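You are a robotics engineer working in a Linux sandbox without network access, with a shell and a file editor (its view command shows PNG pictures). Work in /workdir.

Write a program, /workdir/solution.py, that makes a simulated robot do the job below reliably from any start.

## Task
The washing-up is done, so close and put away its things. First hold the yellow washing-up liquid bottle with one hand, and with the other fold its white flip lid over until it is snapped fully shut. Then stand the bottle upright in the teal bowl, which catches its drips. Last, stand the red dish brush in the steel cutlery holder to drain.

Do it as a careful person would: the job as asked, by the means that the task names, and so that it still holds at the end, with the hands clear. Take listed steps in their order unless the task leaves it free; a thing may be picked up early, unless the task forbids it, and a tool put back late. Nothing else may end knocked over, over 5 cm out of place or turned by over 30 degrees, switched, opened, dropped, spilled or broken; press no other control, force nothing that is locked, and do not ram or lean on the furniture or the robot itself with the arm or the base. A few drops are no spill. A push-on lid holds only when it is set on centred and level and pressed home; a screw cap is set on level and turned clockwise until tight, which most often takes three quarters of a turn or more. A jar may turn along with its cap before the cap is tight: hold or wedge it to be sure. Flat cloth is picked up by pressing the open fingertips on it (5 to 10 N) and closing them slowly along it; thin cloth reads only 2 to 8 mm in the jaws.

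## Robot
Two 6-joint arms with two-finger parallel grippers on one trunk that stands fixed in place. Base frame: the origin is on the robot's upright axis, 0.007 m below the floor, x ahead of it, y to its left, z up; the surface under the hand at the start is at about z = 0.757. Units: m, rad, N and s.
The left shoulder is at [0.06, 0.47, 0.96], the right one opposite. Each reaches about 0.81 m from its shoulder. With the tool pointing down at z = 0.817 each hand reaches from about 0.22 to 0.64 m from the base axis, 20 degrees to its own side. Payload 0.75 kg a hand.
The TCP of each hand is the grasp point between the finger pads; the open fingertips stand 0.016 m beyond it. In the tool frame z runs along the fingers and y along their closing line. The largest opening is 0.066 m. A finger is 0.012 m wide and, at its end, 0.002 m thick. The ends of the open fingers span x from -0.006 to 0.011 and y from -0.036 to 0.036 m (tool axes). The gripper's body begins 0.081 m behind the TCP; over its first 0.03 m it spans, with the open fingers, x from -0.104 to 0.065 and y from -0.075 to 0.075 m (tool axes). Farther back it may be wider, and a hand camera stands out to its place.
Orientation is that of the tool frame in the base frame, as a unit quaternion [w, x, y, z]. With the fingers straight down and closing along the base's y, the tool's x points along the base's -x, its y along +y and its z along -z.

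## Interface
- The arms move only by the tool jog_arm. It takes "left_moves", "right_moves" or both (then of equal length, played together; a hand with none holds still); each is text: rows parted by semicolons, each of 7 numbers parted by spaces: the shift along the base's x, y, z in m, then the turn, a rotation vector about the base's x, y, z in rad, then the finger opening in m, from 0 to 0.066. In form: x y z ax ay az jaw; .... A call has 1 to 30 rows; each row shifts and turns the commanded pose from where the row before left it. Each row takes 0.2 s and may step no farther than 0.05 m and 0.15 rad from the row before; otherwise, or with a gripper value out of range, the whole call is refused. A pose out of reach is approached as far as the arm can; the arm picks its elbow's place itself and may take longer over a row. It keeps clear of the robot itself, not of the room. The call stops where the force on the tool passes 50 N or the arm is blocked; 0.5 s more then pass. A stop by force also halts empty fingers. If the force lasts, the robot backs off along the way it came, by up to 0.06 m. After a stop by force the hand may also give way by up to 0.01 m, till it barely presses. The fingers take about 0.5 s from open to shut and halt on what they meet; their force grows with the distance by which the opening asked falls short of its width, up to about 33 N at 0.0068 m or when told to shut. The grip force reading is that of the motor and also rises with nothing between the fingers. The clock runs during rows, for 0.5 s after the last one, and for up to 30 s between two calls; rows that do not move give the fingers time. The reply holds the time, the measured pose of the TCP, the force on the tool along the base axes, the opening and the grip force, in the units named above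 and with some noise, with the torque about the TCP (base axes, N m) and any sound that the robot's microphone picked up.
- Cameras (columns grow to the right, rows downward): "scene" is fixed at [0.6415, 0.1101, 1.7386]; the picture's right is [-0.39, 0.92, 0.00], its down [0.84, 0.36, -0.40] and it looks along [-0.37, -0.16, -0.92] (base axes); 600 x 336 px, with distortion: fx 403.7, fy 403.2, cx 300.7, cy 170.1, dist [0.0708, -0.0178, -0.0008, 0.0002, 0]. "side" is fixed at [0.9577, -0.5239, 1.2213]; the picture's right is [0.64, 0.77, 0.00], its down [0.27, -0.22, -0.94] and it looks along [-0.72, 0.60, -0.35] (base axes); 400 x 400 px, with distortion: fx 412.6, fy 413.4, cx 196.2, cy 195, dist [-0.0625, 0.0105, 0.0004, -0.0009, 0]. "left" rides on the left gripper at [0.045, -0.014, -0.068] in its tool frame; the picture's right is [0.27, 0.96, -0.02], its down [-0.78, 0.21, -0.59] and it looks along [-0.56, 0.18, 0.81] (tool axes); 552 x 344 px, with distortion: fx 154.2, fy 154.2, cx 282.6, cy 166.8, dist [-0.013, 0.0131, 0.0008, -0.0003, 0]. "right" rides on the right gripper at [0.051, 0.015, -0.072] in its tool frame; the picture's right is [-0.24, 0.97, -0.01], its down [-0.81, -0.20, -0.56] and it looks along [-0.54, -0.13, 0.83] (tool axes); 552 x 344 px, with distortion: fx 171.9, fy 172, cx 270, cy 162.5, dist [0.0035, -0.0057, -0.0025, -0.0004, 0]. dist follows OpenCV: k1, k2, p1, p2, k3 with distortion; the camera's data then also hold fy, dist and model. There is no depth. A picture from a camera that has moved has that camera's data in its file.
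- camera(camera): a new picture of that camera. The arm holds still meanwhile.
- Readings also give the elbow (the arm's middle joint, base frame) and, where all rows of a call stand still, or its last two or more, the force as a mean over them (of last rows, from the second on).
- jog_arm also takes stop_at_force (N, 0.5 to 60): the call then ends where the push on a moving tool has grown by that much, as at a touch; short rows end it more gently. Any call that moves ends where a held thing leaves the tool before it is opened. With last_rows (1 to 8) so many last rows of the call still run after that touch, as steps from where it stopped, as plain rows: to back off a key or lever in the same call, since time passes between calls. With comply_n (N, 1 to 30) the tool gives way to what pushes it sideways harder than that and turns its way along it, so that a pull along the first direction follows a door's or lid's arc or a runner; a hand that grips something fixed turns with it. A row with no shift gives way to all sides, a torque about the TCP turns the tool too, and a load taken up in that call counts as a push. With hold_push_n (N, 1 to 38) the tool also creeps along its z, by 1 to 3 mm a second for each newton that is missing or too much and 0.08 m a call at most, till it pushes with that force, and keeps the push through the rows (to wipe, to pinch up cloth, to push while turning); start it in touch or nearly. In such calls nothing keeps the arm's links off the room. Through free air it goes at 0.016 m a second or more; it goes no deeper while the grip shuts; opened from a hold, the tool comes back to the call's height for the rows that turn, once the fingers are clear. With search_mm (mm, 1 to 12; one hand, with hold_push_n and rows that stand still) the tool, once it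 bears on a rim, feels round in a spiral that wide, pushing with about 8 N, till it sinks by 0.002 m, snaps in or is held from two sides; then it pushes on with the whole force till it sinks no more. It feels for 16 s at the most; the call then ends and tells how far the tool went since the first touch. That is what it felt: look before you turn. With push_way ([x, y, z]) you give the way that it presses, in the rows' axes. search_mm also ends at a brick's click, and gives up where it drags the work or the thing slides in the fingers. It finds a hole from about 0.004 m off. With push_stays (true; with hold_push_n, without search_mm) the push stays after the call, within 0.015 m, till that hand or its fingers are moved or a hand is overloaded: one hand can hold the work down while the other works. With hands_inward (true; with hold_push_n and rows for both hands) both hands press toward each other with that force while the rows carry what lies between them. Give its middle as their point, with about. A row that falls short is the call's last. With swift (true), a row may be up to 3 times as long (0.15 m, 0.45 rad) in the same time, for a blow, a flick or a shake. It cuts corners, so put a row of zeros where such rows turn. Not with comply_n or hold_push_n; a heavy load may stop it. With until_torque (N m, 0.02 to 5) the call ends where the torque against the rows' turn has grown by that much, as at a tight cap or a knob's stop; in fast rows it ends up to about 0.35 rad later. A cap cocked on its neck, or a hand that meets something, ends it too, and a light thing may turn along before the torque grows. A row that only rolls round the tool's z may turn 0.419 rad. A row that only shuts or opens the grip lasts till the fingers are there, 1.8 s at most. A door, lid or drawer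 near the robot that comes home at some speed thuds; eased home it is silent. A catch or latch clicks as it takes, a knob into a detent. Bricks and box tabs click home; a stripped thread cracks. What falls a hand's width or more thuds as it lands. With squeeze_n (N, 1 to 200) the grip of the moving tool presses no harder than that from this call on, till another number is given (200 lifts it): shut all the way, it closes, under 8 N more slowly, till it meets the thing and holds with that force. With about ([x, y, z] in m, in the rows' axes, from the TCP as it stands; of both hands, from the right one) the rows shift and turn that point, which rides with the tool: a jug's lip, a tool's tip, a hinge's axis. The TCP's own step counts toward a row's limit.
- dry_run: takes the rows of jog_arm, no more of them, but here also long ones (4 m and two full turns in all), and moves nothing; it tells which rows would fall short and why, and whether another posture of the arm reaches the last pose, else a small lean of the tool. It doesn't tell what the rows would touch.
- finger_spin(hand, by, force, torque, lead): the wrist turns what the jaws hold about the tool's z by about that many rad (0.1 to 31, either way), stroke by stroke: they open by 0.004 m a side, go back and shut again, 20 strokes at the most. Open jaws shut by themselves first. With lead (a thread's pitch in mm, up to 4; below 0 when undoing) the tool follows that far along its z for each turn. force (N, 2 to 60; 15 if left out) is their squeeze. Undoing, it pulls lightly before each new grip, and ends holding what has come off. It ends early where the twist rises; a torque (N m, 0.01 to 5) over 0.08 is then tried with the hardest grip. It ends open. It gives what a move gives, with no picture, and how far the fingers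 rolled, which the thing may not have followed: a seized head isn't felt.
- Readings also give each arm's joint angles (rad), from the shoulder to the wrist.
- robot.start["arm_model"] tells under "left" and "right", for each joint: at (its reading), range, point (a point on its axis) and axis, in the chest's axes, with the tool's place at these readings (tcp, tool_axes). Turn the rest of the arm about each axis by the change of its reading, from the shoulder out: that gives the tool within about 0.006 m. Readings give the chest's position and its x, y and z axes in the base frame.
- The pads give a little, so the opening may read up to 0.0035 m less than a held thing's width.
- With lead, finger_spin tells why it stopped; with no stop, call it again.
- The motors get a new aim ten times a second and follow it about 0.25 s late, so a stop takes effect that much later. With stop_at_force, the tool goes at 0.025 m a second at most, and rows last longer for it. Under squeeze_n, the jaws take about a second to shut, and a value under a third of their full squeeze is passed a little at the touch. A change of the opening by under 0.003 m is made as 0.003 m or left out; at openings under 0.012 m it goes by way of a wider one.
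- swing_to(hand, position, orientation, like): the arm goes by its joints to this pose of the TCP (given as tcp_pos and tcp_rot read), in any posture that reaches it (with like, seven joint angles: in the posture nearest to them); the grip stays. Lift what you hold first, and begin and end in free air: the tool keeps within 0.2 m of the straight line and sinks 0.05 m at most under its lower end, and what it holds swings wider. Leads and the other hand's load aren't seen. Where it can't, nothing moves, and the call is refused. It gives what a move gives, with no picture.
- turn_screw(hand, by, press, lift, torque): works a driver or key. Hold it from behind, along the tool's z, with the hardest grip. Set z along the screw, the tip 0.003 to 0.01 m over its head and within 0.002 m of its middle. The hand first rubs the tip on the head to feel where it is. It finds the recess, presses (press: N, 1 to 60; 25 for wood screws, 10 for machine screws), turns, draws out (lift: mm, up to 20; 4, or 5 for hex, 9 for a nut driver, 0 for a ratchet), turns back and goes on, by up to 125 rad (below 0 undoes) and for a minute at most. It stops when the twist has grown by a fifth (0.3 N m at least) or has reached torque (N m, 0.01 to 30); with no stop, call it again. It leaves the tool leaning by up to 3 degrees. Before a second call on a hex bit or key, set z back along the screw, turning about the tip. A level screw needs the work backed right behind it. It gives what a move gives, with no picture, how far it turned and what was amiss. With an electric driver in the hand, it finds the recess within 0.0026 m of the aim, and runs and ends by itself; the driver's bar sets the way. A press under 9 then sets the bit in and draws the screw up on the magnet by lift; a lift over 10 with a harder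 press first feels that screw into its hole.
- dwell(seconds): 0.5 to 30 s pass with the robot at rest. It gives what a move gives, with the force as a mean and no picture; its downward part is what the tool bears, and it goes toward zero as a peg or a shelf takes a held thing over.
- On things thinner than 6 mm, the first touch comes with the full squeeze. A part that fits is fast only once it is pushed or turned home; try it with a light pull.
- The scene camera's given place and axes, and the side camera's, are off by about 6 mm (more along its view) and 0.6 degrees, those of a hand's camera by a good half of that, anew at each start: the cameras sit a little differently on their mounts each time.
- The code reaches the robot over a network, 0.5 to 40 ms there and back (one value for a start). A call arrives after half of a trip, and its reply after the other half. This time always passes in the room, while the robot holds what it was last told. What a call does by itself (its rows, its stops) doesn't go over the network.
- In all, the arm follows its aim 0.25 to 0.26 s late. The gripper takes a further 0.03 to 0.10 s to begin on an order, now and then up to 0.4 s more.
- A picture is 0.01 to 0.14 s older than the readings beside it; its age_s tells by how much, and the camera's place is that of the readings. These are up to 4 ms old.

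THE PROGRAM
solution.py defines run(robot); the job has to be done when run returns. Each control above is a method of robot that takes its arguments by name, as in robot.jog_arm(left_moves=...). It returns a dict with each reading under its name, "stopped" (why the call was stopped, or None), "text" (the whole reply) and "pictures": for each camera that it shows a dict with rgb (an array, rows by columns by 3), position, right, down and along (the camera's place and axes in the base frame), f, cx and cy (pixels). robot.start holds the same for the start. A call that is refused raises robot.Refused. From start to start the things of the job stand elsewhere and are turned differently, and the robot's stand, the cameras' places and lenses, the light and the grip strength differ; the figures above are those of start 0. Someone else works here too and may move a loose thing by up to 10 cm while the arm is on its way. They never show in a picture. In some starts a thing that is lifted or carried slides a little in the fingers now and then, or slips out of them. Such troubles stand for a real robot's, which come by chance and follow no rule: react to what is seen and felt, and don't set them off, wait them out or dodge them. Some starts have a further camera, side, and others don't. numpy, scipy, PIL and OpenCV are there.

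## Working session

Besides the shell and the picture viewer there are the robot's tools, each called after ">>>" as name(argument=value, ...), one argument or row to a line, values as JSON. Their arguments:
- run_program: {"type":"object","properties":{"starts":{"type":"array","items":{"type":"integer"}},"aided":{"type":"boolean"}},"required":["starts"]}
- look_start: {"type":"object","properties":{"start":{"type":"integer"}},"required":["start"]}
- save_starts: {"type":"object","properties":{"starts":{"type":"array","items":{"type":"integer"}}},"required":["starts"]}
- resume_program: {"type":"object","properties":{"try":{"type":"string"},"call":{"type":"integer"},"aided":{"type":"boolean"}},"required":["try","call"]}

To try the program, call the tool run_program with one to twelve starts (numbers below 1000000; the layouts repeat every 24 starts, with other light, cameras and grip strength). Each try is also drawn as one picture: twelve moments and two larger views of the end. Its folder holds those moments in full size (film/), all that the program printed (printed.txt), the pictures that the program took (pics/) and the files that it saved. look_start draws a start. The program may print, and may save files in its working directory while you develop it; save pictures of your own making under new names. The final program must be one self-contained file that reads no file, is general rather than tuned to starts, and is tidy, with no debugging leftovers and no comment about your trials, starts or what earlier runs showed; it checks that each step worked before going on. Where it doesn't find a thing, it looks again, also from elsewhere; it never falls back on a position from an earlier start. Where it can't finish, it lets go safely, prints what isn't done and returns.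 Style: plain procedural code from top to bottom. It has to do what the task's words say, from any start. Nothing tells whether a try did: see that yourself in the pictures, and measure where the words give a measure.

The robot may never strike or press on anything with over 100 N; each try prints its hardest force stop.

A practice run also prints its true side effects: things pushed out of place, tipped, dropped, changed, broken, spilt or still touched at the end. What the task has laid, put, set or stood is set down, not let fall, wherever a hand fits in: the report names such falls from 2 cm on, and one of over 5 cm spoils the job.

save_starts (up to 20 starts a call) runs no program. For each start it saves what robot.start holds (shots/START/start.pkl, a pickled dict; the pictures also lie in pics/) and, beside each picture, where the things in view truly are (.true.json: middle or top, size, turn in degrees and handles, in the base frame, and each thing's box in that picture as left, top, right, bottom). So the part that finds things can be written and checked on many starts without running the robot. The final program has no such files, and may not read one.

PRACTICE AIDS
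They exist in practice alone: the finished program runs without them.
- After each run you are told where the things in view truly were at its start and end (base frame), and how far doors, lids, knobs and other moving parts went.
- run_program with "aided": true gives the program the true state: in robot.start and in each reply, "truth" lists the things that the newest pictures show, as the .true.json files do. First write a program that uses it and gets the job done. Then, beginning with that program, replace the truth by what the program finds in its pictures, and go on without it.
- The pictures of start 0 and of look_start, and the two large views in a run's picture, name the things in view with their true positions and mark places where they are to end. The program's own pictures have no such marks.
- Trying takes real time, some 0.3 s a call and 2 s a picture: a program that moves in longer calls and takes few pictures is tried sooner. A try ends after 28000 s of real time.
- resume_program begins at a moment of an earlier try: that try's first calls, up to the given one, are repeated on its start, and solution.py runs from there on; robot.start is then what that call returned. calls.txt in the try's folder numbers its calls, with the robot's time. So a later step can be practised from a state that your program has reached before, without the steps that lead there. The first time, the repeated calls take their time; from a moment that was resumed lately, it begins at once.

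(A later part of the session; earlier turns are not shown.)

```bash
cd /workdir; sed -n 960,1371p solution.py
```

```text
        for change in np.diff(targets, axis=0):
            leads.append(np.clip(leads[-1] + 8 * change, -FRICTION_LAG, FRICTION_LAG))
        job["lead"][hand] = leads[-1]
        poses = read_pose(hand, targets + leads)
        jog(job, hand, map(step_between, poses, poses[1:]), **options)
        if distance_between(read_pose(hand, joints_now(job, hand)), poses[-1]) > 0.045:
            raise RuntimeError(f"the {hand} arm fell short")


def move_gently(job, hand, *corners):
    """Moves slowly, so that a touch stays light, and makes up for the give of the soft joints."""
    for _ in range(4):
        move(job, hand, *corners, stop_at_force=50)
        corners = corners[-1:]
        resting = job["reply"][hand + "_force"][2] > 12
        if resting or distance_between(tool_now(job, hand), corners[-1]) < 0.002:
            break


def swing(job, hand, goal):
    """Takes the empty hand to these joint readings, leaning the arm back on the way if need be."""
    def room(route):
        path = np.vstack([np.linspace(a, b, 16)[2:-1] for a, b in zip([start] + route, route)])
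        balls = arm_balls(job, hand, path, job["jaw"][hand])
        return min(headroom(job, balls, None, 0.02).min(),
                   gap_between(balls, resting_arm(job, OTHER[hand])).min(), 0.01)

    start, back = joints_now(job, hand), np.array([0, -0.3, 0, 0, 0, 0])
    routes = [goal], [start + back, goal], [goal + back, goal], [start + back, goal + back, goal]
    for joints in max(routes, key=room):
        pose = read_pose(hand, joints)
        job["lead"][hand] = np.clip(job["lead"][hand] + joints - joints_now(job, hand),
                                    -FRICTION_LAG, FRICTION_LAG)
        command(job, "swing_to", hand=hand, position=origin(pose).tolist(),
                orientation=np.roll(Rotation.from_matrix(pose[:3, :3]).as_quat(), 1).tolist(),
                like=np.insert(joints * JOINT_SENSE[hand], 2, 0).tolist())


def back_away(job, hand):
    """Draws a hand that is down among the things back along its fingers and up, as room allows."""
    tool = tool_now(job, hand)
    rise = job["counter"] + 0.24 - origin(tool)[2]
    if rise < 0:
        return
    gaps = {name: gap_between(thing_balls(job, name, pose), placed_balls(tool, np.zeros((1, 4))))
            for name, pose in job["things"].items()}
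    nearest = min(gaps, key=gaps.get, default=None)
    for back, up in ((0.07, rise), (0.07, 0.07), (0.04, rise), (0.07, 0), (0, rise), (0, 0.05)):
        corners = tool @ shift(-back * Z), shift(up * Z) @ tool @ shift(-back * Z)
        joints, possible = solve_joints(job, hand, line(tool, *corners), bend_now(job, hand))
        room = headroom(job, arm_balls(job, hand, joints, job["jaw"][hand]), nearest, -0.005)
        free = np.all(room > np.minimum(room[0], 0) - 0.005)
        if free and possible[2:].all() and abs(np.diff(joints, axis=0)).max() < 0.35:
            with suppress(RuntimeError):
                move(job, hand, *corners)
                return


def stand_back(job, hand, point=WORK_MIDDLE):
    """Folds the arm up near its shoulder, out of the way, with its camera on the point."""
    back_away(job, hand)
    sight = point - SHOULDER[hand]
    pitch = np.arctan2(0.15 - sight[2], norm(sight[:2]) - 0.17) + 15 * DEG
    swing(job, hand, np.array([bearing(sight), -0.86, 2.33, 0, np.clip(pitch, 0.5, 1.4) + 0.1, 0]))


def watch(job, hand, point):
    """Brings the free hand's camera close to the point, if there is room for that."""
    swerve, slope, distance = grid(range(-45, 46, 15), [30, 40, 50], [0.26, 0.3, 0.35, 0.4]).T
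    headings = bearing(point - SHOULDER[hand]) + swerve * DEG
    tools = (shift(point) @ aim(headings, slope * DEG) @ shift(np.outer(distance, -Z))
             @ turn(Y, 10 * DEG))
    plan = {"hand": hand, "bend": 1, "name": None, "jaw": OPEN, "margin": 0.08}
    joints, awkward = postures(job, plan, tools)
    costs = awkward / 2 + 15 * distance - slope / 20 + abs(swerve) / 60
    if np.isfinite(costs.min()):
        swing(job, hand, joints[costs.argmin()])


# ---------------------------------------------------------------- looking

def take_views(job, *cameras):
    command(job, "dwell", seconds=0.5)
    pictures = [job["robot"].camera(camera=camera)["pictures"][camera] for camera in cameras]
    return [make_view(job, camera, picture) for camera, picture in zip(cameras, pictures)]


def take_in(job, views, needed):
    """Updates all things from the views, for any of them may have been moved."""
    align(job, views)
    find_things(job, views, THINGS, needed)
    if "bottle" not in job["unseen"] and (len(views) > len(CAMERAS) or not job["shut"]):
        find_lid(job, views)
        job["shut"] &= job["lid"] < SHUT_ANGLE
    held = job["held"]
    if held and held["name"] not in job["unseen"]:
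        held["grip"] = inv(job["things"][held["name"]]) @ tool_now(job, held["hand"])


def require(job, *names):
    for name in names:
        if name in job["unseen"]:
            raise RuntimeError(f"the {name} is not to be seen")


def look(job, *needed):
    take_in(job, take_views(job, *CAMERAS), needed)
    require(job, *needed)


def calibrate(job, views):
    """Fits the robot's errors on the coloured things, without the brush if that lies oddly."""
    for names in (list(COLOURS), ["bottle", "bowl"]):
        fitted = {**job, "things": {}, "unseen": names}
        for view in views:
            place_view(fitted, view, NO_ERRORS)
            find_things(fitted, [view], fitted["unseen"])
        if len(fitted["things"]) > 1:
            align(fitted, views)
            if all(best_pose(fitted, views, name, [pose])[1] > 0.75
                   for name, pose in fitted["things"].items()):
                job.update(fitted, calibrated=True, unseen=THINGS)
                return
    raise RuntimeError("the pictures do not agree on where the things are")


def survey(job):
    """Looks the counter over from many sides, each time from somewhat different places."""
    centre = WORK_MIDDLE + [-0.02, 0.05, -0.09][job["surveys"] % 3] * Y
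    job["surveys"] += 1
    for hand in HANDS:
        stand_back(job, hand, centre)
    views = take_views(job, *CAMERAS)
    for hand in HANDS:
        facing = shift(centre) @ turn(Z, bearing(centre - SHOULDER[hand]))
        for back, up, *angles in ((0.15, 0.27, 0, 80, 60), (0.12, 0.23, 30, 55, 0),
                                  (0.12, 0.23, -30, 55, 0), (0.15, 0.27, 0, 80, -60)):
            tool = facing @ shift([-back, 0, up]) @ aim(*np.radians(angles))
            swing(job, hand, solve_joints(job, hand, tool, 1)[0])
            views += take_views(job, hand)
        stand_back(job, hand, centre)
    if not job["calibrated"]:
        calibrate(job, views)
    return views


# ---------------------------------------------------------------- handling things

SQUEEZE = {"bottle": 12, "brush": 200}  # N; the bottle is soft
GRIPPED_WIDTH = {"bottle": (0.015, 0.045), "brush": (0.006, 0.032)}


def still_held(job):
    narrowest, widest = GRIPPED_WIDTH[job["held"]["name"]]
    return narrowest < job["reply"][job["held"]["hand"] + "_opening"] < widest


def check_grip(job):
    held = job["held"]
    job["things"][held["name"]] = tool_now(job, held["hand"]) @ inv(held["grip"])
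    if not still_held(job):
        raise RuntimeError(f"the {held['name']} is not in the fingers")


def take(job, plan):
    """Grips the thing as planned, looking again on the way. False if things have been moved."""
    hand, name = plan["hand"], plan["name"]
    stand_back(job, OTHER[hand], middle(name, job["things"][name]))
    set_jaw(job, hand, plan["jaw"])
    above, _, planned = way_in(job["things"][name] @ plan["grip"])
    job["failed grips"].append(planned)  # until it has worked
    swing(job, hand, solve_joints(job, hand, above, plan["bend"])[0])
    for short in ([0.07, 0.04], [0.0]):
        look(job, name)
        tool = job["things"][name] @ plan["grip"]
        if name == "bottle":  # its neck is round, so its turn doesn't matter
            tool[:3, :3] = planned[:3, :3]
        corners = tool @ shift(np.outer(short, -Z))
        balls = hand_balls(job, hand, line(tool_now(job, hand), *corners), plan["jaw"])
        graze = min(plan["margin"] - 0.003, 0)
        blocked = headroom(job, balls, name, graze).min() < graze / 2 - 0.005
        if blocked or distance_between(planned, tool) > 0.015:
            stand_back(job, hand, middle(name, job["things"][name]))
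            return False
        move_gently(job, hand, *corners)
    pose = job["things"][name]
    job["held"] = {**plan, "grip": inv(pose) @ tool, "taken from": pose,
                   "margin": plan["margin"] - 0.01}
    set_jaw(job, hand, 0.0, SQUEEZE[name])
    check_grip(job)
    job["failed grips"].pop()
    return True


def carry(job, goals, preferred):
    """Brings the held thing above one of the goals, near the preferred pose, and returns it."""
    check_grip(job)
    held = {**job["held"], "joints": joints_now(job, job["held"]["hand"])}
    plan = plan_carrying(job, [held], goals, 3 * unlikeness(goals, preferred))
    if not plan:
        raise RuntimeError(f"there is no free way for the {held['name']}")
    move(job, held["hand"], *plan["path"][1:])
    check_grip(job)
    return plan["goal"]


def lower(job, goal):
    """Lowers the held thing to the goal, and a little farther so that it surely stands."""
    hand, tool = job["held"]["hand"], goal @ job["held"]["grip"]
    move_gently(job, hand, shift(0.008 * Z) @ tool)
    move(job, hand, *shift(np.outer([0.003, -0.001, -0.005], Z)) @ tool)
    pressed = np.clip(step_between(tool, tool_now(job, hand))[2] + 0.002, 0, 0.015)
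    jog(job, hand, [[0, 0, pressed, 0, 0, 0]])  # or the hand would sag as it lets go
    check_grip(job)


def release(job):
    hand, name, wide = (job["held"][key] for key in ("hand", "name", "jaw"))
    job["held"] = None
    set_jaw(job, hand, min(job["reply"][hand + "_opening"] + 0.008, OPEN), SQUEEZE[name])
    set_jaw(job, hand, max(job["jaw"][hand], wide))
    stand_back(job, hand, middle(name, job["things"][name]))


def set_down(job, preferred):
    """Sets the held thing down on the counter, as near to the preferred pose as can be."""
    check_grip(job)
    name = job["held"]["name"]
    goals = np.concatenate([[preferred], handier_poses(job, name, preferred)[0]])
    free = headroom(job, thing_balls(job, name, goals), name, -0.005).min(1) > -0.015
    lower(job, carry(job, goals[free], preferred))
    release(job)


def make_handier(job, name):
    """Turns or shifts the thing on the counter so that the next step becomes possible."""
    poses, costs = handier_poses(job, name, job["things"][name])
    for i in np.argsort(costs)[:120:2]:
        plan = plan_step({**job, "things": {**job["things"], name: poses[i]}}, name)
        if plan:
            costs[i] += plan["cost"] - 100 * plan["margin"] - 15
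    plan = plan_transfer(job, name, poses, costs)
    if not plan:
        raise RuntimeError(f"no hand can take the {name} where it is")
    if take(job, plan):
        set_down(job, plan["goal"])


def raise_bottle(job):
    plan = plan_raising(job)
    if not plan:
        raise RuntimeError("no hand can take the fallen bottle where it is")
    if take(job, plan):
        move(job, plan["hand"], *plan["path"][1:])
        job["held"]["grip"] = inv(plan["goal"]) @ plan["path"][-1]
        check_grip(job)
        look(job, "bottle")
        set_down(job, shift((job["counter"] - origin(plan["goal"])[2]) * Z) @ plan["goal"])


def free_hands(job):
    """Puts a thing that is still held back, or else down on what is below it, and stands back."""
    held = job["held"]
    for last_resort in (False, False, True):
        with suppress(RuntimeError, job["robot"].Refused):
            if job["held"] and still_held(job) and not last_resort:
                stand_back(job, OTHER[held["hand"]])
                set_down(job, held["taken from"])
            elif job["held"]:
                check_grip(job)
                _, _, z, radius = thing_balls(job, held["name"], job["things"][held["name"]]).T
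                down = shift((job["counter"] - np.min(z - radius)) * Z)
                move(job, held["hand"], down @ tool_now(job, held["hand"]), stop_at_force=25)
    if job["held"]:
        release(job)
    for hand in HANDS:
        stand_back(job, hand)
        set_jaw(job, hand, OPEN)


# ---------------------------------------------------------------- the steps of the job

STEPS = {"lid": "shut the lid", "bottle": "stand the bottle in the bowl",
         "brush": "stand the brush in the holder"}


def is_put_away(job, name):
    if name in job["unseen"] or HOME[name] in job["unseen"]:
        return False
    pose, home = job["things"][name], job["things"][HOME[name]]
    foot, top = apply(inv(home) @ pose, BALLS[name][[0, -1], :3])
    inside = norm(foot[:2]) < 0.05 and foot[2] < 0.055 and top[2] > HEIGHT[HOME[name]]
    return inside and (name == "brush" or is_upright(pose))


def fold_lid(job, push):
    """Folds the lid of the held bottle over and presses it, ever harder, until it clicks."""
    hand = push["hand"]
    set_jaw(job, hand, 0.0)
    start = folding_way(job["things"]["bottle"], *push["angles"])[0]
    swing(job, hand, solve_joints(job, hand, start, push["bend"])[0])
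    look(job, "bottle")
    way = folding_way(job["things"]["bottle"], *push["angles"])
    if distance_between(way[0], start) > 0.04:
        raise RuntimeError("the lid is not where it was")
    job["clicked"] = False
    move_gently(job, hand, way[1])
    for corner in way[2:]:
        move(job, hand, corner)
    presses, down = 0, np.array([0, 0, -0.014, 0, 0, 0])
    while not job["clicked"] and presses < 5 and norm(job["reply"][hand + "_force"]) < 42:
        jog(job, hand, [down])
        presses += 1
    jog(job, hand, [-down] * (presses + 2))
    move(job, hand, way[0])
    job["lid"] = 0.0
    look(job)
    stand_back(job, hand)
    set_jaw(job, hand, OPEN)


def shut_lid(job):
    """Holds the bottle and folds its lid, or else moves the bottle to where that can be done."""
    require(job, "bottle")
    plan = plan_step(job, "bottle")
    if not plan:
        make_handier(job, "bottle")
    elif take(job, plan):
        looked_shut = job["lid"] < SHUT_ANGLE
        fold_lid(job, plan["push"])
        job["shut"] = job["lid"] < SHUT_ANGLE and (job["clicked"] or looked_shut)
        release(job)


def stand_in_home(job, name, goal):
    """Carries the held thing over its home, aims by sight and sets it down in there."""
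    home, free_hand = HOME[name], OTHER[job["held"]["hand"]]
    for tolerance in np.radians([4, 6, 8, 10]):
        aimed_at = job["things"][home]
        goal = carry(job, put_away_poses(job, name), goal)
        watch(job, free_hand, origin(aimed_at) + HEIGHT[home] * Z)
        look(job, name, home)
        if distance_between(aimed_at, job["things"][home]) < 0.02:
            lower(job, carry(job, put_away_poses(job, name), goal))
            look(job, name, home)
            steady = name == "brush" or is_upright(job["things"][name], tolerance)
            if steady and is_put_away(job, name):
                release(job)
        stand_back(job, free_hand)
        if not job["held"]:
            return
    raise RuntimeError(f"the {name} does not go into the {home}")


def put_away(job, name):
    """Stands the thing in its home, or else moves it to where it can be gripped for that."""
    require(job, name, HOME[name])
    plan = plan_step(job, name)
    if not plan:
        make_handier(job, name)
    elif take(job, plan):
        stand_in_home(job, name, plan["goal"])


def open_steps(job):
    """The steps, in their order, that the latest look does not show to be done."""
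    done = {"lid": job["shut"], **{name: is_put_away(job, name) for name in HOME}}
    return [step for step in STEPS if not done[step]]


def new_job(robot):
    job = {
        "robot": robot, "reply": robot.start, "lens": {},
        "jaw": dict.fromkeys(HANDS, OPEN), "lead": dict.fromkeys(HANDS, np.zeros(6)),
        "errors": NO_ERRORS, "lasting errors": NO_ERRORS, "calibrated": False, "surveys": 0,
        "counter": 0.75, "things": {}, "unseen": THINGS, "held": None, "failed grips": [],
        "lid": 145 * DEG, "clicked": False, "shut": False,
    }
    for hand in HANDS:
        camera = shift(robot.start["pictures"][hand]["position"])
        job["lens"][hand] = origin(inv(tool_now(job, hand)) @ camera)
    return job


def run(robot):
    job, troubles, unsure = new_job(robot), [], True
    for _ in range(20):
        try:
            if unsure:
                free_hands(job)
            take_in(job, survey(job) if unsure else take_views(job, *CAMERAS), THINGS)
            unsure = False
            steps = open_steps(job)
            if not steps:
                print("Done:", "; ".join(STEPS.values()))
                return
            if "bottle" not in job["unseen"] and not is_upright(job["things"]["bottle"]):
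                raise_bottle(job)
                unsure = True  # its lid may have sprung open
            elif steps[0] == "lid":
                shut_lid(job)
            else:
                put_away(job, steps[0])
        except (RuntimeError, robot.Refused) as trouble:
            print("Trouble:", trouble)
            troubles.append(str(trouble))
            unsure = True
            if troubles.count(str(trouble)) > 4:
                break
    with suppress(RuntimeError, robot.Refused):
        free_hands(job)
    print("Not done:", "; ".join(STEPS[step] for step in open_steps(job)) or "the last check")
```

```bash
cd /workdir; cat dev/mk.sh; ls dev src; cat dev/g.sh; cat dev/t22.py; ls runs/027_start48012; cut -c1-150 runs/027_start48012/calls.txt | head -150
```

```text
cd /workdir; cat src/p?_*.py > dev/clean.py; if [ "$1" = clean ]; then cp dev/clean.py solution.py; else cat dev/clean.py dev/trace.py > solution.py; fi; wc -l dev/clean.py
dev:
clean.py
common.py
e1.py
e2.py
e3.py
e4.py
e40.py
e41.py
e42.py
e43.py
e44.py
e45.py
e46.py
e47.py
e48.py
e5.py
ed.py
f.sh
fit0.pkl
fit0.py
fit1.py
g.sh
inject.py
job0.pkl
job1.pkl
job10.pkl
job11.pkl
job12.pkl
job13.pkl
job15.pkl
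job4.pkl
job5.pkl
job6.pkl
job8.pkl
job9.pkl
lay.py
lib0.py
lib1.py
mk.sh
o1
o2
reg.sh
resume.py
rv.py
sm.sh
t1.py
t10.py
t11.py
t12.py
t13.py
t14.py
t15.py
t16.py
t17.py
t18.py
t19.py
t2.py
t20.py
t21.py
t22.py
t23.py
t24.py
t25.py
t26.py
t3.py
t30.py
t31.py
t32.py
t33.py
t34.py
t35.py
t4.py
t5.py
t6.py
t7.py
t8.py
t9.py
trace.py
vis0.py

src:
p1_geometry.py
p2_things.py
p3_vision.py
p4_planning.py
p5_moving.py
p6_task.py
grep -v swing /workdir/runs/$1/trace.txt | sed -E 's/ bot\[.* bru/ bru/; s/ hol\[.*//; s/ bow\[[^ ]* q[0-9.]*//; s/ q \[.*//; s/ q\[[^]]*\]//; s/ r[0-9.]* F/ F/' | cut -c1-110
from rv import *
for a in sys.argv[1:]:
    run,i=a.split(':'); job,V=replay(looks(run)[int(i)]); take_in(job,V,()); h=job['held']; hand=h['hand']
    q=joints_now(job,hand); T=tool_now(job,hand); b=arm_balls(job,hand,q,h['jaw'])
    print(a,'q',q,'dir',T[:3,2],'head',headroom(job,b,h['name'],.005).min().round(3),'gap',gap_between(b,resting_arm(job,OTHER[hand])).round(3),'cost',postures(job,h,T[None])[1])
    G=put_away_poses(job,h['name']); j,c=postures(job,h,G@h['grip']); print(np.isfinite(c).sum(),'goals')
    k=unlikeness(G,h['goal']).argmin(); p=carrying_path(job,h,G[k]); p=np.concatenate([p,line(p[-1],*way_in(G[k]@h['grip'])[::-1])]); j,c=postures(job,h,p); print(np.isfinite(c)*1,j[~np.isfinite(c)][:2],p[~np.isfinite(c)][:1,:3,2])
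calls.txt
film
film.png
pics
printed.txt
solution.py
1 1.9 s swing_to
2 2.8 s jog_arm
3 4.7 s swing_to
4 5.6 s jog_arm
5 6.4 s swing_to
6 7.1 s swing_to
7 8.2 s dwell
8 8.2 s camera
9 8.2 s camera
10 8.2 s camera
11 10.7 s swing_to
12 11.7 s dwell
13 11.8 s camera
14 14.0 s swing_to
15 15.0 s dwell
16 15.0 s camera
17 17.1 s swing_to
18 18.2 s dwell
19 18.2 s camera
20 20.4 s swing_to
21 21.4 s dwell
22 21.5 s camera
23 23.6 s swing_to
24 25.5 s swing_to
25 26.5 s dwell
26 26.5 s camera
27 28.8 s swing_to
28 29.8 s dwell
29 29.9 s camera
30 32.0 s swing_to
31 33.0 s dwell
32 33.0 s camera
33 35.3 s swing_to
34 36.3 s dwell
35 36.3 s camera
36 38.3 s swing_to
37 50.9 s swing_to
38 51.8 s jog_arm
39 54.5 s swing_to
40 55.5 s dwell
41 55.6 s camera
42 55.6 s camera
43 55.6 s camera
44 61.6 s jog_arm
45 62.4 s jog_arm
46 63.4 s dwell
47 63.4 s camera
48 63.5 s camera
49 63.5 s camera
50 67.3 s jog_arm
51 71.4 s jog_arm
52 72.8 s jog_arm
53 74.8 s swing_to
54 75.8 s dwell
55 75.8 s camera
56 75.8 s camera
57 75.9 s camera
58 81.4 s jog_arm
59 82.2 s jog_arm
60 83.3 s jog_arm
61 84.2 s jog_arm
62 85.0 s jog_arm
63 85.7 s jog_arm
64 86.4 s jog_arm
65 87.2 s jog_arm
66 87.9 s jog_arm
67 88.8 s jog_arm
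68 91.2 s jog_arm
69 92.2 s dwell
70 92.2 s camera
71 92.2 s camera
72 92.3 s camera
73 95.9 s swing_to
74 98.0 s jog_arm
75 99.2 s jog_arm
76 100.3 s jog_arm
77 103.2 s jog_arm
78 105.8 s swing_to
79 106.9 s dwell
80 106.9 s camera
81 106.9 s camera
82 107.0 s camera
83 109.7 s swing_to
84 110.7 s jog_arm
85 113.8 s swing_to
86 114.8 s dwell
87 114.8 s camera
88 114.9 s camera
89 114.9 s camera
90 120.6 s jog_arm
91 121.4 s jog_arm
92 122.4 s dwell
93 122.4 s camera
94 122.4 s camera
95 122.5 s camera
96 126.2 s jog_arm
97 126.9 s jog_arm
98 130.5 s jog_arm
99 136.0 s jog_arm
100 138.2 s swing_to
101 139.3 s dwell
102 139.3 s camera
103 139.3 s camera
104 139.4 s camera
105 143.9 s jog_arm
106 148.1 s jog_arm
107 149.1 s jog_arm
108 150.3 s jog_arm
109 151.1 s jog_arm
110 152.3 s jog_arm
111 153.0 s jog_arm
112 154.0 s dwell
113 154.1 s camera
114 154.1 s camera
115 154.1 s camera
116 158.0 s swing_to
117 158.8 s swing_to
118 163.1 s jog_arm
119 168.1 s jog_arm
120 169.0 s jog_arm
121 170.2 s jog_arm
122 171.0 s jog_arm
123 172.6 s jog_arm
124 173.4 s jog_arm
125 174.3 s jog_arm
126 175.4 s jog_arm
127 178.2 s jog_arm
128 181.4 s swing_to
129 182.4 s swing_to
130 183.4 s jog_arm
131 184.1 s swing_to
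132 185.1 s jog_arm
133 185.9 s swing_to
134 186.7 s swing_to
135 187.7 s dwell
136 187.7 s camera
137 187.7 s camera
138 187.8 s camera
139 189.9 s swing_to
140 190.9 s dwell
141 190.9 s camera
142 193.2 s swing_to
143 194.2 s dwell
144 194.2 s camera
145 196.3 s swing_to
146 197.4 s dwell
147 197.4 s camera
148 199.7 s swing_to
149 200.7 s dwell
150 200.7 s camera
```

View /workdir/runs/027_start48012/film.png

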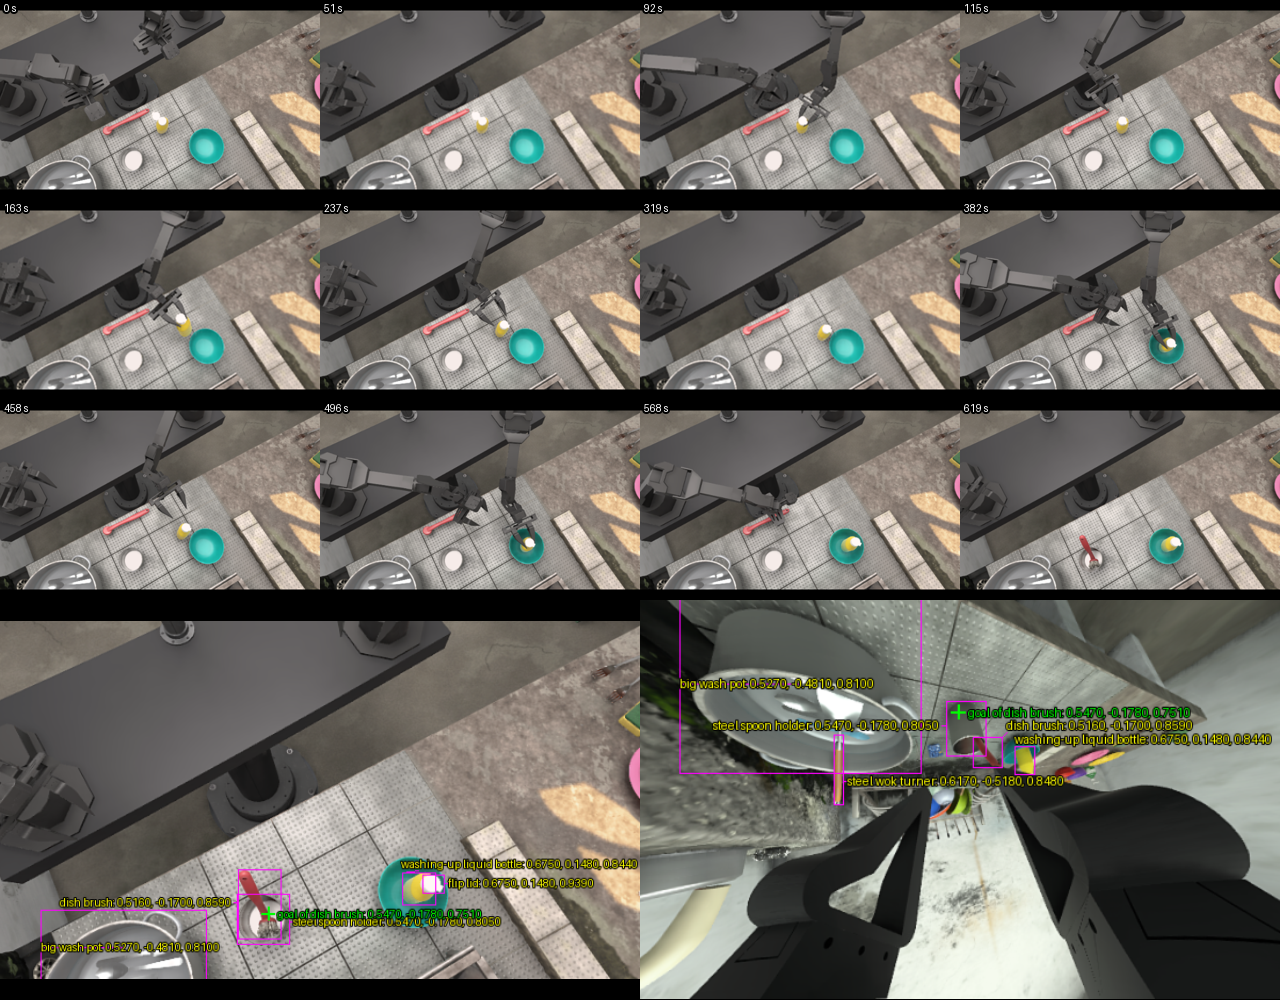

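```bash
cd /workdir; cat dev/trace.py; cat dev/rv.py; cp solution.py /workdir/solution_027_clean.bak; cp -r src src_bak027; awk '{print $1,$2,$4}' runs/027_start48012/calls.txt | sed -n 150,520p | awk '{printf "%s:%s ", $1, substr($3,1,3)} END {print ""}'
```

```text
# ---- development trace
import pickle, time, traceback
_OUT=open('trace.txt','w'); _N={'bottle':'washing-up liquid bottle','bowl':'bowl','brush':'dish brush','holder':'spoon holder'}; _S={'pics':[],'looks':[],'truth':{}}
def _p(*a): print(*a,file=_OUT,flush=True)
def _mm(v): return str(np.round(np.asarray(v)*1000).astype(int).tolist()).replace(' ','')
def _wrap(name,after):
    f=globals()[name]
    def g(*a,**k):
        try: r=f(*a,**k)
        except Exception as e:
            if name in('command','take_in'): after(None,*a,**k); _p('  !!',name,e)
            raise
        after(r,*a,**k); return r
    globals()[name]=g
def _cmd(r,job,control,**k):
    r=job['reply']; ex={k:v for k,v in r.items() if not k.startswith(('left_','right_','chest')) and 'joints allow' not in k and k not in('t','text','pictures','truth','arm_model','stopped','stops so far') and v is not None and 'mean' not in k}
    if ex: _p('  *',r['t'],control,str(ex)[:150])
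def _move(r,job,hand,*c,**k):
    s=step_between(c[-1],tool_now(job,hand)); r=job['reply']
    _p('  move',r['t'],hand[0],len(c),_mm(origin(c[-1])),'e',_mm(s[:3]),'r%.1f'%(norm(s[3:])/DEG),'F',_mm(np.array(r[hand+'_force'])/1000),'o',r[hand+'_opening'],'q',np.round(joints_now(job,hand)[3:],2))
def _view(r,job,camera,picture): _S['pics'].append((camera,picture,{k:v for k,v in job['reply'].items() if k not in('pictures','text')}))
_ti=take_in
def take_in(job,views,needed):
    import copy
    _S['looks'].append((copy.deepcopy({k:v for k,v in job.items() if k not in('robot','reply')}),_S['pics'][-len(views):],needed,dict(_S['truth']))); _S['t0']=time.process_time()
    return _ti(job,views,needed)
def _take_in(r,job,views,needed):
    dt=time.process_time()-_S['t0']; T=_S['truth']; o=[]
    for n,P in job['things'].items():
        t=T.get(_N[n]); c=apply(P,np.array([[0,0,{'bottle':.09,'brush':.02,'bowl':.007,'holder':.004}[n]]]))[0]
        q=best_pose(job,views,n,[P])[1] if n in COLOURS else sum(holder_evidence(v,origin(P)[None])[0] for v in views)
        o.append(n[:3]+(('e'+_mm(c-t.get('centre',t.get('top')))) if t else _mm(c))+('y%d t%d'%(bearing(P[:3,0])/DEG,np.arccos(min(P[2,2],1))/DEG) if n in HOME else '')+' q%.2f'%q)
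    l=T.get('flip lid'); _S['truth']={}
    _p('LOOK',len(_S['looks'])-1,job['reply']['t'],*o,'lid %d'%round(job['lid']/DEG),'(%d y%d)'%(l['now'],np.degrees(np.arctan2(-l['axis'][0],l['axis'][1]))) if l else '','%.1fs'%dt,'play',*[_mm(origin(tool_now(job,h))-origin(true_pose(job['lasting errors'],h,joints_now(job,h)))) for h in HANDS])
def _plan(p): return p and '%s b%d m%s c%.1f'%(p['hand'],p['bend'],p['margin'],p['cost'])+(' ang%s'%np.round(np.degrees(p['angles'])) if 'angles' in p else ' q%s'%np.round(p['joints'],1))
_wrap('command',_cmd); _wrap('move',_move); _wrap('make_view',_view); _wrap('take_in',_take_in)
_wrap('swing',lambda r,job,hand,g:_p('  swing',job['reply']['t'],hand[0],_mm(origin(tool_now(job,hand))),'dq%.1f'%(abs(joints_now(job,hand)-g).max()/DEG)))
_wrap('set_jaw',lambda r,job,hand,o,*a:_p('  jaw',hand[0],round(o,3),job['reply'][hand+'_opening'],job['reply'][hand+'_finger_force']))
_wrap('plan_transfer',lambda r,job,n,*a:_p('PLAN',n,_plan(r),r and _mm(origin(r['goal']))+'y%d'%(bearing(r['goal'][:3,0])/DEG)))
_wrap('fold_lid',lambda r,job,p:_p('FOLDED',_plan(p)))
_wrap('calibrate',lambda r,job,views:_p('CAL',job['counter'].round(4),[(n,round(float(best_pose(job,views,n,[p])[1]),2)) for n,p in job['things'].items()]))
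_run=run
class _Spy:
    def __init__(s,r): s._r=r
    def __getattr__(s,k): return getattr(s._r,k)
    def camera(s,**k):
        r=s._r.camera(**k); _S['truth'].update({t['name']:t for t in r.get('truth') or []}); return r
def run(robot):
    try: _run(_Spy(robot))
    except Exception: traceback.print_exc(limit=-3,file=_OUT); print('CRASH',traceback.format_exc(limit=-2))
    _OUT.flush(); pickle.dump((_S['looks'],_S['pics'][:11]),open('looks.pkl','wb'))

_new_job0 = new_job
def new_job(robot):
    for h in HANDS:
        if h not in robot.start["pictures"]:
            robot.start["pictures"][h] = robot.camera(camera=h)["pictures"][h]
    job = _new_job0(robot)
    job["shut"] = robot.start["t"] > 150
    return job
import sys
from common import *
from clean import *
np.set_printoptions(suppress=True,precision=2,linewidth=200)
def looks(run): return pickle.load(open(f'/workdir/runs/{run}/looks.pkl','rb'))[0]
def replay(L):
    job,pics=L[:2]; V=[]
    if 'lasting errors' not in job: job['errors']=job['lasting errors']={c:np.r_[e[:-6],np.zeros(15-len(e)),e[-6:]] for c,e in job['errors'].items()}
    for c,p,r in pics: job['reply']=r; V.append(make_view(job,c,p))
    return job,V
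def draw(job,v,zoom=None,name=None):
    im=np.clip(v['rgb'],0,255).astype(np.uint8)[:,:,::-1].copy()
    cv2.drawContours(im,cv2.findContours((~v['clear']).astype(np.uint8),cv2.RETR_LIST,1)[0],-1,(255,0,255),1)
    k=1;o=np.zeros(2)
    if zoom is not None:
        u,sc=project(v,np.array([zoom[0]])); k=170/(sc[0]*zoom[1]); o=170-k*u[0]
        if k<0.8: k=1;o=np.zeros(2)
        else: im=cv2.warpAffine(im,np.c_[np.eye(2)*k,o],(340,340),flags=cv2.INTER_CUBIC)
    for n,P in job['things'].items():
        for part in PARTS[n]+([apply(lid_pose(np.eye(4),job['lid']),solid((-3,17,17),(3,17,17)))] if n=='bottle' else []):
            if apply(inv(v['pose'])@P,part)[:,2].min()>0: cv2.polylines(im,[cv2.convexHull(np.round((project(v,apply(P,part))[0]*k+o)*16).astype(np.int32))],True,(255,0,0),1,cv2.LINE_AA,4)
    if name in COLOURS:
        for u in match_outline(v,name,job['things'][name],2.8)[1]: cv2.circle(im,tuple((u*k+o).round().astype(int).tolist()),1,(0,0,255) if name!='brush' else (0,255,0),-1)
    return im
if __name__=='__main__':
    ims=[]
    for a in sys.argv[1:]:
        run,i,n=a.split(':'); job,V=replay(looks(run)[int(i)]); take_in(job,V,())
        if n in COLOURS: print(a,*agreement(job,V,n,job['things'][n]))
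        ims+=[draw(job,v,(middle(n,job['things'][n]),0.17) if n else None,n) for v in (V if len(V)<4 else [V[0],V[4],V[8]])]
    sheet(ims,'/workdir/pics/a.png',3,(460,300))
150:cam 151:swi 152:swi 153:dwe 154:cam 155:swi 156:dwe 157:cam 158:swi 159:dwe 160:cam 161:swi 162:dwe 163:cam 164:swi 165:swi 166:jog 167:swi 168:dwe 169:cam 170:cam 171:cam 172:jog 173:jog 174:dwe 175:cam 176:cam 177:cam 178:jog 179:jog 180:jog 181:swi 182:dwe 183:cam 184:cam 185:cam 186:jog 187:jog 188:jog 189:jog 190:jog 191:jog 192:jog 193:dwe 194:cam 195:cam 196:cam 197:jog 198:swi 199:swi 200:jog 201:jog 202:jog 203:jog 204:jog 205:jog 206:jog 207:jog 208:swi 209:swi 210:jog 211:swi 212:jog 213:swi 214:swi 215:dwe 216:cam 217:cam 218:cam 219:swi 220:dwe 221:cam 222:swi 223:dwe 224:cam 225:swi 226:dwe 227:cam 228:swi 229:dwe 230:cam 231:swi 232:swi 233:dwe 234:cam 235:swi 236:dwe 237:cam 238:swi 239:dwe 240:cam 241:swi 242:dwe 243:cam 244:swi 245:swi 246:jog 247:swi 248:dwe 249:cam 250:cam 251:cam 252:jog 253:jog 254:jog 255:dwe 256:cam 257:cam 258:cam 259:jog 260:jog 261:jog 262:jog 263:swi 264:dwe 265:cam 266:cam 267:cam 268:jog 269:jog 270:jog 271:jog 272:jog 273:jog 274:dwe 275:cam 276:cam 277:cam 278:jog 279:swi 280:swi 281:jog 282:jog 283:jog 284:jog 285:jog 286:jog 287:jog 288:jog 289:jog 290:jog 291:swi 292:swi 293:jog 294:swi 295:jog 296:swi 297:swi 298:dwe 299:cam 300:cam 301:cam 302:swi 303:dwe 304:cam 305:swi 306:dwe 307:cam 308:swi 309:dwe 310:cam 311:swi 312:dwe 313:cam 314:swi 315:swi 316:dwe 317:cam 318:swi 319:dwe 320:cam 321:swi 322:dwe 323:cam 324:swi 325:dwe 326:cam 327:swi 328:swi 329:jog 330:swi 331:dwe 332:cam 333:cam 334:cam 335:jog 336:jog 337:dwe 338:cam 339:cam 340:cam 341:jog 342:jog 343:jog 344:jog 345:swi 346:dwe 347:cam 348:cam 349:cam 350:jog 351:jog 352:jog 353:jog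 354:jog 355:jog 356:jog 357:dwe 358:cam 359:cam 360:cam 361:jog 362:swi 363:swi 364:swi 365:jog 366:jog 367:jog 368:jog 369:swi 370:swi 371:jog 372:swi 373:jog 374:swi 375:swi 376:dwe 377:cam 378:cam 379:cam 380:swi 381:dwe 382:cam 383:swi 384:dwe 385:cam 386:swi 387:dwe 388:cam 389:swi 390:dwe 391:cam 392:swi 393:swi 394:dwe 395:cam 396:swi 397:dwe 398:cam 399:swi 400:dwe 401:cam 402:swi 403:dwe 404:cam 405:swi 406:swi 407:jog 408:swi 409:dwe 410:cam 411:cam 412:cam 413:jog 414:jog 415:dwe 416:cam 417:cam 418:cam 419:jog 420:jog 421:jog 422:jog 423:swi 424:dwe 425:cam 426:cam 427:cam 428:jog 429:jog 430:jog 431:jog 432:jog 433:jog 434:dwe 435:cam 436:cam 437:cam 438:jog 439:jog 440:jog 441:swi 442:jog 443:swi 444:dwe 445:cam 446:cam 447:cam 
```

```bash
cd /workdir; sh dev/mk.sh; diff <(head -1371 solution.py) solution_027_clean.bak && echo same
```

```text
1371 dev/clean.py
same
```

>>> run_program(
  starts=[48012,48006,48009],
  aided=true,
)

```text
start 48012: the program ran to its end; ended at 370 s after 264 calls; force stops 0; side effects: none; picture: runs/028_start48012/film.png
truly, at the start (base frame, m): washing-up liquid bottle middle [0.49, 0.015, 0.837], turned -156.0 degrees; flip lid middle [0.46, 0.002, 0.938], turned to 140.6 degrees (shut 0.0, open 150.0); bowl top [0.673, 0.133, 0.754], turned -159.0 degrees; dish brush middle [0.37, -0.12, 0.767], turned -93.0 degrees; spoon holder top [0.548, -0.178, 0.751], turned 44.0 degrees; steel spoon holder middle [0.548, -0.178, 0.805], turned 44.0 degrees
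truly, at the end (base frame, m): washing-up liquid bottle middle [0.675, 0.13, 0.844]; flip lid middle [0.676, 0.131, 0.939], turned to 0.0 degrees (shut 0.0, open 150.0); dish brush middle [0.514, -0.173, 0.859], turned -18.0 degrees; spoon holder top [0.547, -0.178, 0.751], turned 44.0 degrees; blue tap lever middle [0.426, -0.642, 1.199], turned to 0.0 degrees (shut 0.0, open 90.0); big wash pot middle [0.527, -0.481, 0.81], turned -149.0 degrees; steel spoon holder middle [0.547, -0.178, 0.805], turned 44.0 degrees; steel wok turner middle [0.617, -0.518, 0.848], turned 157.0 degrees
truly, parts that move: flip lid turns from 0 (shut) to 150 (open) degrees: 140.6 at the start, 0 to 140.6 on the way, 0 at the end; blue tap lever turns from 0 (shut) to 90 (open) degrees: 0 at the start, 0 to 0 on the way, 0 at the end
Trouble: there is no free way for the bottle
Done: shut the lid; stand the bottle in the bowl; stand the brush in the holder

start 48006: the program ran to its end; ended at 290 s after 189 calls; force stops 0; side effects: none; picture: runs/028_start48006/film.png
truly, at the start (base frame, m): washing-up liquid bottle middle [0.493, -0.17, 0.837], turned 150.0 degrees; flip lid middle [0.464, -0.153, 0.936], turned to 150.0 degrees (shut 0.0, open 150.0); bowl top [0.418, -0.008, 0.754], turned 90.0 degrees; dish brush middle [0.29, -0.092, 0.767], turned 85.0 degrees; spoon holder top [0.416, -0.333, 0.751], turned 41.0 degrees; teal bowl middle [0.418, -0.008, 0.785], turned 90.0 degrees; flask cup middle [0.596, -0.458, 0.979], turned 33.0 degrees; steel spoon holder middle [0.416, -0.333, 0.805], turned 41.0 degrees; vacuum flask middle [0.596, -0.458, 0.874], turned 33.0 degrees
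truly, at the end (base frame, m): washing-up liquid bottle middle [0.418, -0.009, 0.844]; flip lid middle [0.418, -0.009, 0.94], turned to 0.0 degrees (shut 0.0, open 150.0); dish brush middle [0.426, -0.302, 0.859], turned -111.0 degrees; spoon holder top [0.415, -0.334, 0.751], turned 40.0 degrees; steel spoon holder middle [0.415, -0.334, 0.805], turned 40.0 degrees; big wash pot middle [0.375, -0.556, 0.81], turned -143.0 degrees; steel wok turner middle [0.467, -0.583, 0.848], turned 163.0 degrees; flask cup middle [0.596, -0.458, 0.979], turned 33.0 degrees; vacuum flask middle [0.596, -0.458, 0.874], turned 33.0 degrees
truly, parts that move: flip lid turns from 0 (shut) to 150 (open) degrees: 150 at the start, 0 to 150 on the way, 0 at the end; blue tap lever turns from 0 (shut) to 90 (open) degrees: 0 at the start, 0 to 0 on the way, 0 at the end
Done: shut the lid; stand the bottle in the bowl; stand the brush in the holder

start 48009: the program ran to its end; ended at 299 s after 218 calls; force stops 0; side effects: none; picture: runs/028_start48009/film.png
truly, at the start (base frame, m): washing-up liquid bottle middle [0.486, 0.078, 0.84], turned -82.0 degrees; flip lid middle [0.491, 0.044, 0.939], turned to 150.0 degrees (shut 0.0, open 150.0); bowl top [0.495, 0.263, 0.757], turned 71.0 degrees; dish brush middle [0.319, -0.076, 0.77], turned 38.0 degrees; spoon holder top [0.508, -0.15, 0.754], turned -62.0 degrees; teal bowl middle [0.495, 0.263, 0.787], turned 71.0 degrees; steel spoon holder middle [0.508, -0.15, 0.808], turned -62.0 degrees
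truly, at the end (base frame, m): washing-up liquid bottle middle [0.493, 0.265, 0.847]; flip lid middle [0.493, 0.266, 0.942], turned to 0.0 degrees (shut 0.0, open 150.0); bowl top [0.496, 0.263, 0.757], turned 71.0 degrees; dish brush middle [0.499, -0.182, 0.864], turned 70.0 degrees; spoon holder top [0.508, -0.15, 0.754], turned -62.0 degrees; big wash pot middle [0.428, -0.495, 0.813], turned -121.0 degrees; steel wok turner middle [0.524, -0.485, 0.851], turned -175.0 degrees; teal bowl middle [0.496, 0.263, 0.787], turned 71.0 degrees; soap dispenser pump middle [0.633, -0.324, 0.908], slid to -0.0 (shut 0.0, open 0.013); steel spoon holder middle [0.508, -0.15, 0.808], turned -62.0 degrees
truly, parts that move: flip lid turns from 0 (shut) to 150 (open) degrees: 150 at the start, 0 to 150 on the way, 0 at the end; blue tap lever turns from 0 (shut) to 90 (open) degrees: 0 at the start, 0 to 0 on the way, 0 at the end; soap dispenser pump slides from 0 (shut) to 13 (open) mm: -0 at the start, -0 to -0 on the way, -0 at the end
Trouble: the arm stopped: stopped in row 8 (right hand): the held thing left the tool; the commanded pose is now the measured one
Done: shut the lid; stand the bottle in the bowl; stand the brush in the holder
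```

```bash
cd /workdir; grep -v swing runs/028_start48012/trace.txt | sed -E 's/ bru.*hole[^ ]* q[0-9.]*//; s/ q \[.*//; s/ q\[[^]]*\]//' | cut -c1-140 | sed -n 25,100p
```

```text
LOOK 4 92.0 bote[2,0,-10]y-156 t1 q0.98 bowe[0,-2,-2] q0.87 lid 10 (0 y-155) 1.3s play [-2,1,-3] [-1,0,1]
  jaw r 0.066 0.0659 0.0
FOLDED right b1 m0.02 c-0.4 ang[32. 38.]
  jaw l 0.037 0.037 0.1
  jaw l 0.066 0.0659 0.1
  move 103.0 l 2 [467,77,999] e [5,1,1] r0.9 F [-1,2,-10] o 0.0659
LOOK 5 106.7 bote[1,-1,-2]y-149 t0 q0.97 bowe[0,-2,-1] q0.91 lid 10 (0 y-155) 1.3s play [0,0,0] [0,0,-1]
PLAN bottle left b-1 m0.02 c0.0 [673,131,753]y-156
  jaw l 0.066 0.0659 0.0
LOOK 6 114.7 bote[2,-2,-1]y-155 t0 q1.00 bowe[0,-2,-1] q0.91 lid 10 (0 y-155) 1.2s play [0,0,0] [0,0,0]
  move 120.7 l 2 [455,11,905] e [-1,1,-1] r0.3 F [-8,18,6] o 0.0659
LOOK 7 121.7 bote[1,-1,-1]y-151 t0 q0.96 bowe[0,-2,-1] q0.90 lid 10 (0 y-155) 1.4s play [1,3,1] [0,0,0]
  move 125.6 l 1 [494,14,898] e [0,1,-1] r0.6 F [-10,19,6] o 0.0659
  jaw l 0.0 0.0355 8.8
  move 134.1 l 17 [675,131,1016] e [-2,0,-11] r1.5 F [-19,15,-1] o 0.0348
LOOK 8 137.4 bote[-1,-4,-10]y-160 t5 q1.00 bow[673,131,753] q0.96 lid 10 (0 y-159) 1.2s play [-2,2,-6] [-1,1,0]
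  move 141.6 l 10 [672,127,1016] e [3,-4,-6] r0.7 F [10,-7,0] o 0.0348
  move 146.0 l 1 [672,127,914] e [-5,3,11] r0.6 F [5,-4,2] o 0.0348
  move 146.9 l 1 [672,127,914] e [-2,0,-4] r0.3 F [-18,15,3] o 0.0348
  move 148.2 l 1 [672,127,914] e [3,1,2] r0.6 F [-14,9,-3] o 0.0348
  move 149.1 l 1 [672,127,914] e [0,-1,-1] r0.4 F [15,-10,-7] o 0.0348
  move 150.3 l 3 [672,127,901] e [-1,0,-1] r0.5 F [-17,14,5] o 0.0348
LOOK 9 152.1 bote[-4,-5,-7]y177 t9 q0.97 bow[674,131,752] q0.95 lid 10 (0 y-166) 1.2s play [-2,-1,-4] [0,1,0]
  move 162.4 l 22 [494,33,933] e [2,1,7] r1.1 F [-9,20,3] o 0.034
  move 164.4 l 1 [494,33,905] e [-2,1,1] r0.3 F [-9,20,4] o 0.034
  move 165.1 l 1 [494,33,905] e [3,2,0] r0.3 F [-11,21,5] o 0.034
  move 166.2 l 1 [494,33,905] e [-2,-2,-2] r0.3 F [4,-7,-7] o 0.034
  move 167.2 l 1 [494,33,905] e [2,1,-2] r0.3 F [7,-18,-11] o 0.034
  move 168.4 l 3 [494,33,892] e [0,-1,4] r0.2 F [-10,20,5] o 0.034
  jaw l 0.042 0.0422 0.2
  jaw l 0.066 0.0659 0.1
  move 174.1 l 2 [424,21,981] e [1,-3,-4] r0.4 F [6,-20,-7] o 0.0659
  jaw l 0.066 0.0659 0.0
  jaw r 0.066 0.0659 0.0
LOOK 10 213.5 bote[1,-2,-2]y-143 t0 q0.90 bowe[0,-2,-1] q0.92 lid 5 (0 y-147) 4.9s play [0,0,0] [0,0,-1]
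PLAN bottle left b-1 m0.02 c0.0 [673,131,753]y-144
  jaw l 0.066 0.0659 0.0
LOOK 11 224.5 bote[1,-2,-1]y-145 t0 q1.00 bowe[0,-2,-1] q0.96 lid 5 (0 y-147) 1.1s play [0,0,0] [0,0,-1]
  move 230.3 l 2 [468,57,905] e [-1,2,0] r0.2 F [-10,15,5] o 0.0659
  move 231.1 l 1 [468,57,905] e [0,0,0] r0.4 F [-8,14,4] o 0.0659
LOOK 12 232.1 bote[1,-2,-2]y-150 t0 q0.98 bowe[0,-2,-1] q0.96 lid 5 (0 y-147) 1.1s play [0,3,2] [0,0,-1]
  move 235.8 l 1 [507,53,898] e [-1,1,-1] r0.3 F [-10,15,6] o 0.0659
  jaw l 0.0 0.0352 8.6
  move 243.4 l 17 [675,130,1016] e [3,-3,-14] r1.0 F [-22,16,-2] o 0.0292
LOOK 13 246.7 bote[0,-4,-8]y-114 t8 q1.00 bow[673,131,753] q0.91 lid 5 (0 y-112) 1.1s play [0,3,-4] [-1,0,1]
  move 251.2 l 12 [676,124,1020] e [-2,-2,-10] r1.8 F [10,-6,0] o 0.027
  move 255.2 l 1 [676,124,918] e [0,5,18] r1.7 F [1,-1,3] o 0.027
  move 256.6 l 1 [676,124,918] e [-5,-2,-6] r0.6 F [-19,12,2] o 0.027
  move 257.6 l 1 [676,124,918] e [2,-1,0] r0.3 F [-20,12,3] o 0.027
  move 258.8 l 1 [676,124,918] e [0,-4,0] r0.2 F [11,-5,-7] o 0.027
  move 260.0 l 3 [676,124,905] e [1,4,5] r0.7 F [-5,2,4] o 0.027
LOOK 14 262.3 bote[2,1,-1]y-156 t8 q0.88 bow[673,131,753] q0.97 lid 5 (0 y-137) 1.1s play [5,5,3] [-1,1,1]
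  move 269.4 l 12 [692,133,1018] e [0,-3,-4] r0.7 F [-19,12,1] o 0.0266
LOOK 15 272.8 bote[0,-4,-6]y-119 t5 q0.96 bow[673,131,753] q0.94 lid 5 (0 y-125) 0.9s play [0,1,-2] [1,0,1]
  move 276.9 l 10 [678,121,1020] e [2,0,1] r1.0 F [0,-2,2] o 0.0266
  move 281.4 l 1 [678,121,918] e [-1,1,4] r0.2 F [4,-2,2] o 0.0266
  move 282.1 l 1 [678,121,918] e [-2,1,-4] r0.3 F [-18,10,5] o 0.0266
  move 283.3 l 1 [678,121,918] e [-1,-1,-4] r0.7 F [-13,7,-1] o 0.0266
  move 284.5 l 1 [678,121,918] e [2,3,-1] r0.5 F [-8,2,-8] o 0.0266
  move 285.7 l 3 [678,121,905] e [-1,-2,7] r0.5 F [-17,10,5] o 0.0266
LOOK 16 287.4 bote[-1,-4,-8]y-145 t0 q0.96 bow[673,130,753] q0.99 lid 5 (0 y-150) 1.0s play [-3,-2,-4] [1,0,1]
  jaw l 0.035 0.0348 0.2
  jaw l 0.066 0.0659 0.1
  move 298.2 l 2 [624,163,993] e [3,0,1] r0.2 F [-2,1,-10] o 0.0659
  move 302.9 r 2 [432,-10,1032] e [1,2,-5] r0.7 F [0,-2,-10] o 0.0659
LOOK 17 306.0 bote[0,-3,-2]y-149 t0 q1.00 bow[673,130,753] q0.96 lid 5 (0 y-150) 1.0s play [0,0,0] [0,0,-1]
PLAN brush right b1 m0.02 c1.3 [543,-178,875]y-24
  jaw r 0.045 0.0448 0.1
LOOK 18 313.6 bote[0,-2,-2]y-151 t0 q1.00 bow[672,130,753] q0.92 lid 5 (0 y-150) 1.0s play [1,-1,0] [1,0,4]
  move 319.6 r 2 [373,-68,805] e [-1,-2,-1] r0.2 F [0,1,5] o 0.0448
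  move 320.5 r 1 [373,-68,805] e [0,0,1] r0.2 F [-13,-16,2] o 0.0448
LOOK 19 321.5 bote[0,-2,-2]y-151 t0 q1.00 bow[672,130,753] q0.94 lid 5 (0 y-150) 1.0s play [1,-1,0] [2,0,4]
  move 325.2 r 1 [373,-68,765] e [-1,1,-1] r0.7 F [4,4,4] o 0.0448
  move 326.1 r 1 [373,-68,765] e [-1,0,0] r0.5 F [-13,-16,3] o 0.0448
  jaw r 0.0 0.0237 33.5
  move 339.1 r 52 [516,-164,1080] e [1,2,1] r1.7 F [-12,-16,1] o 0.0237
```

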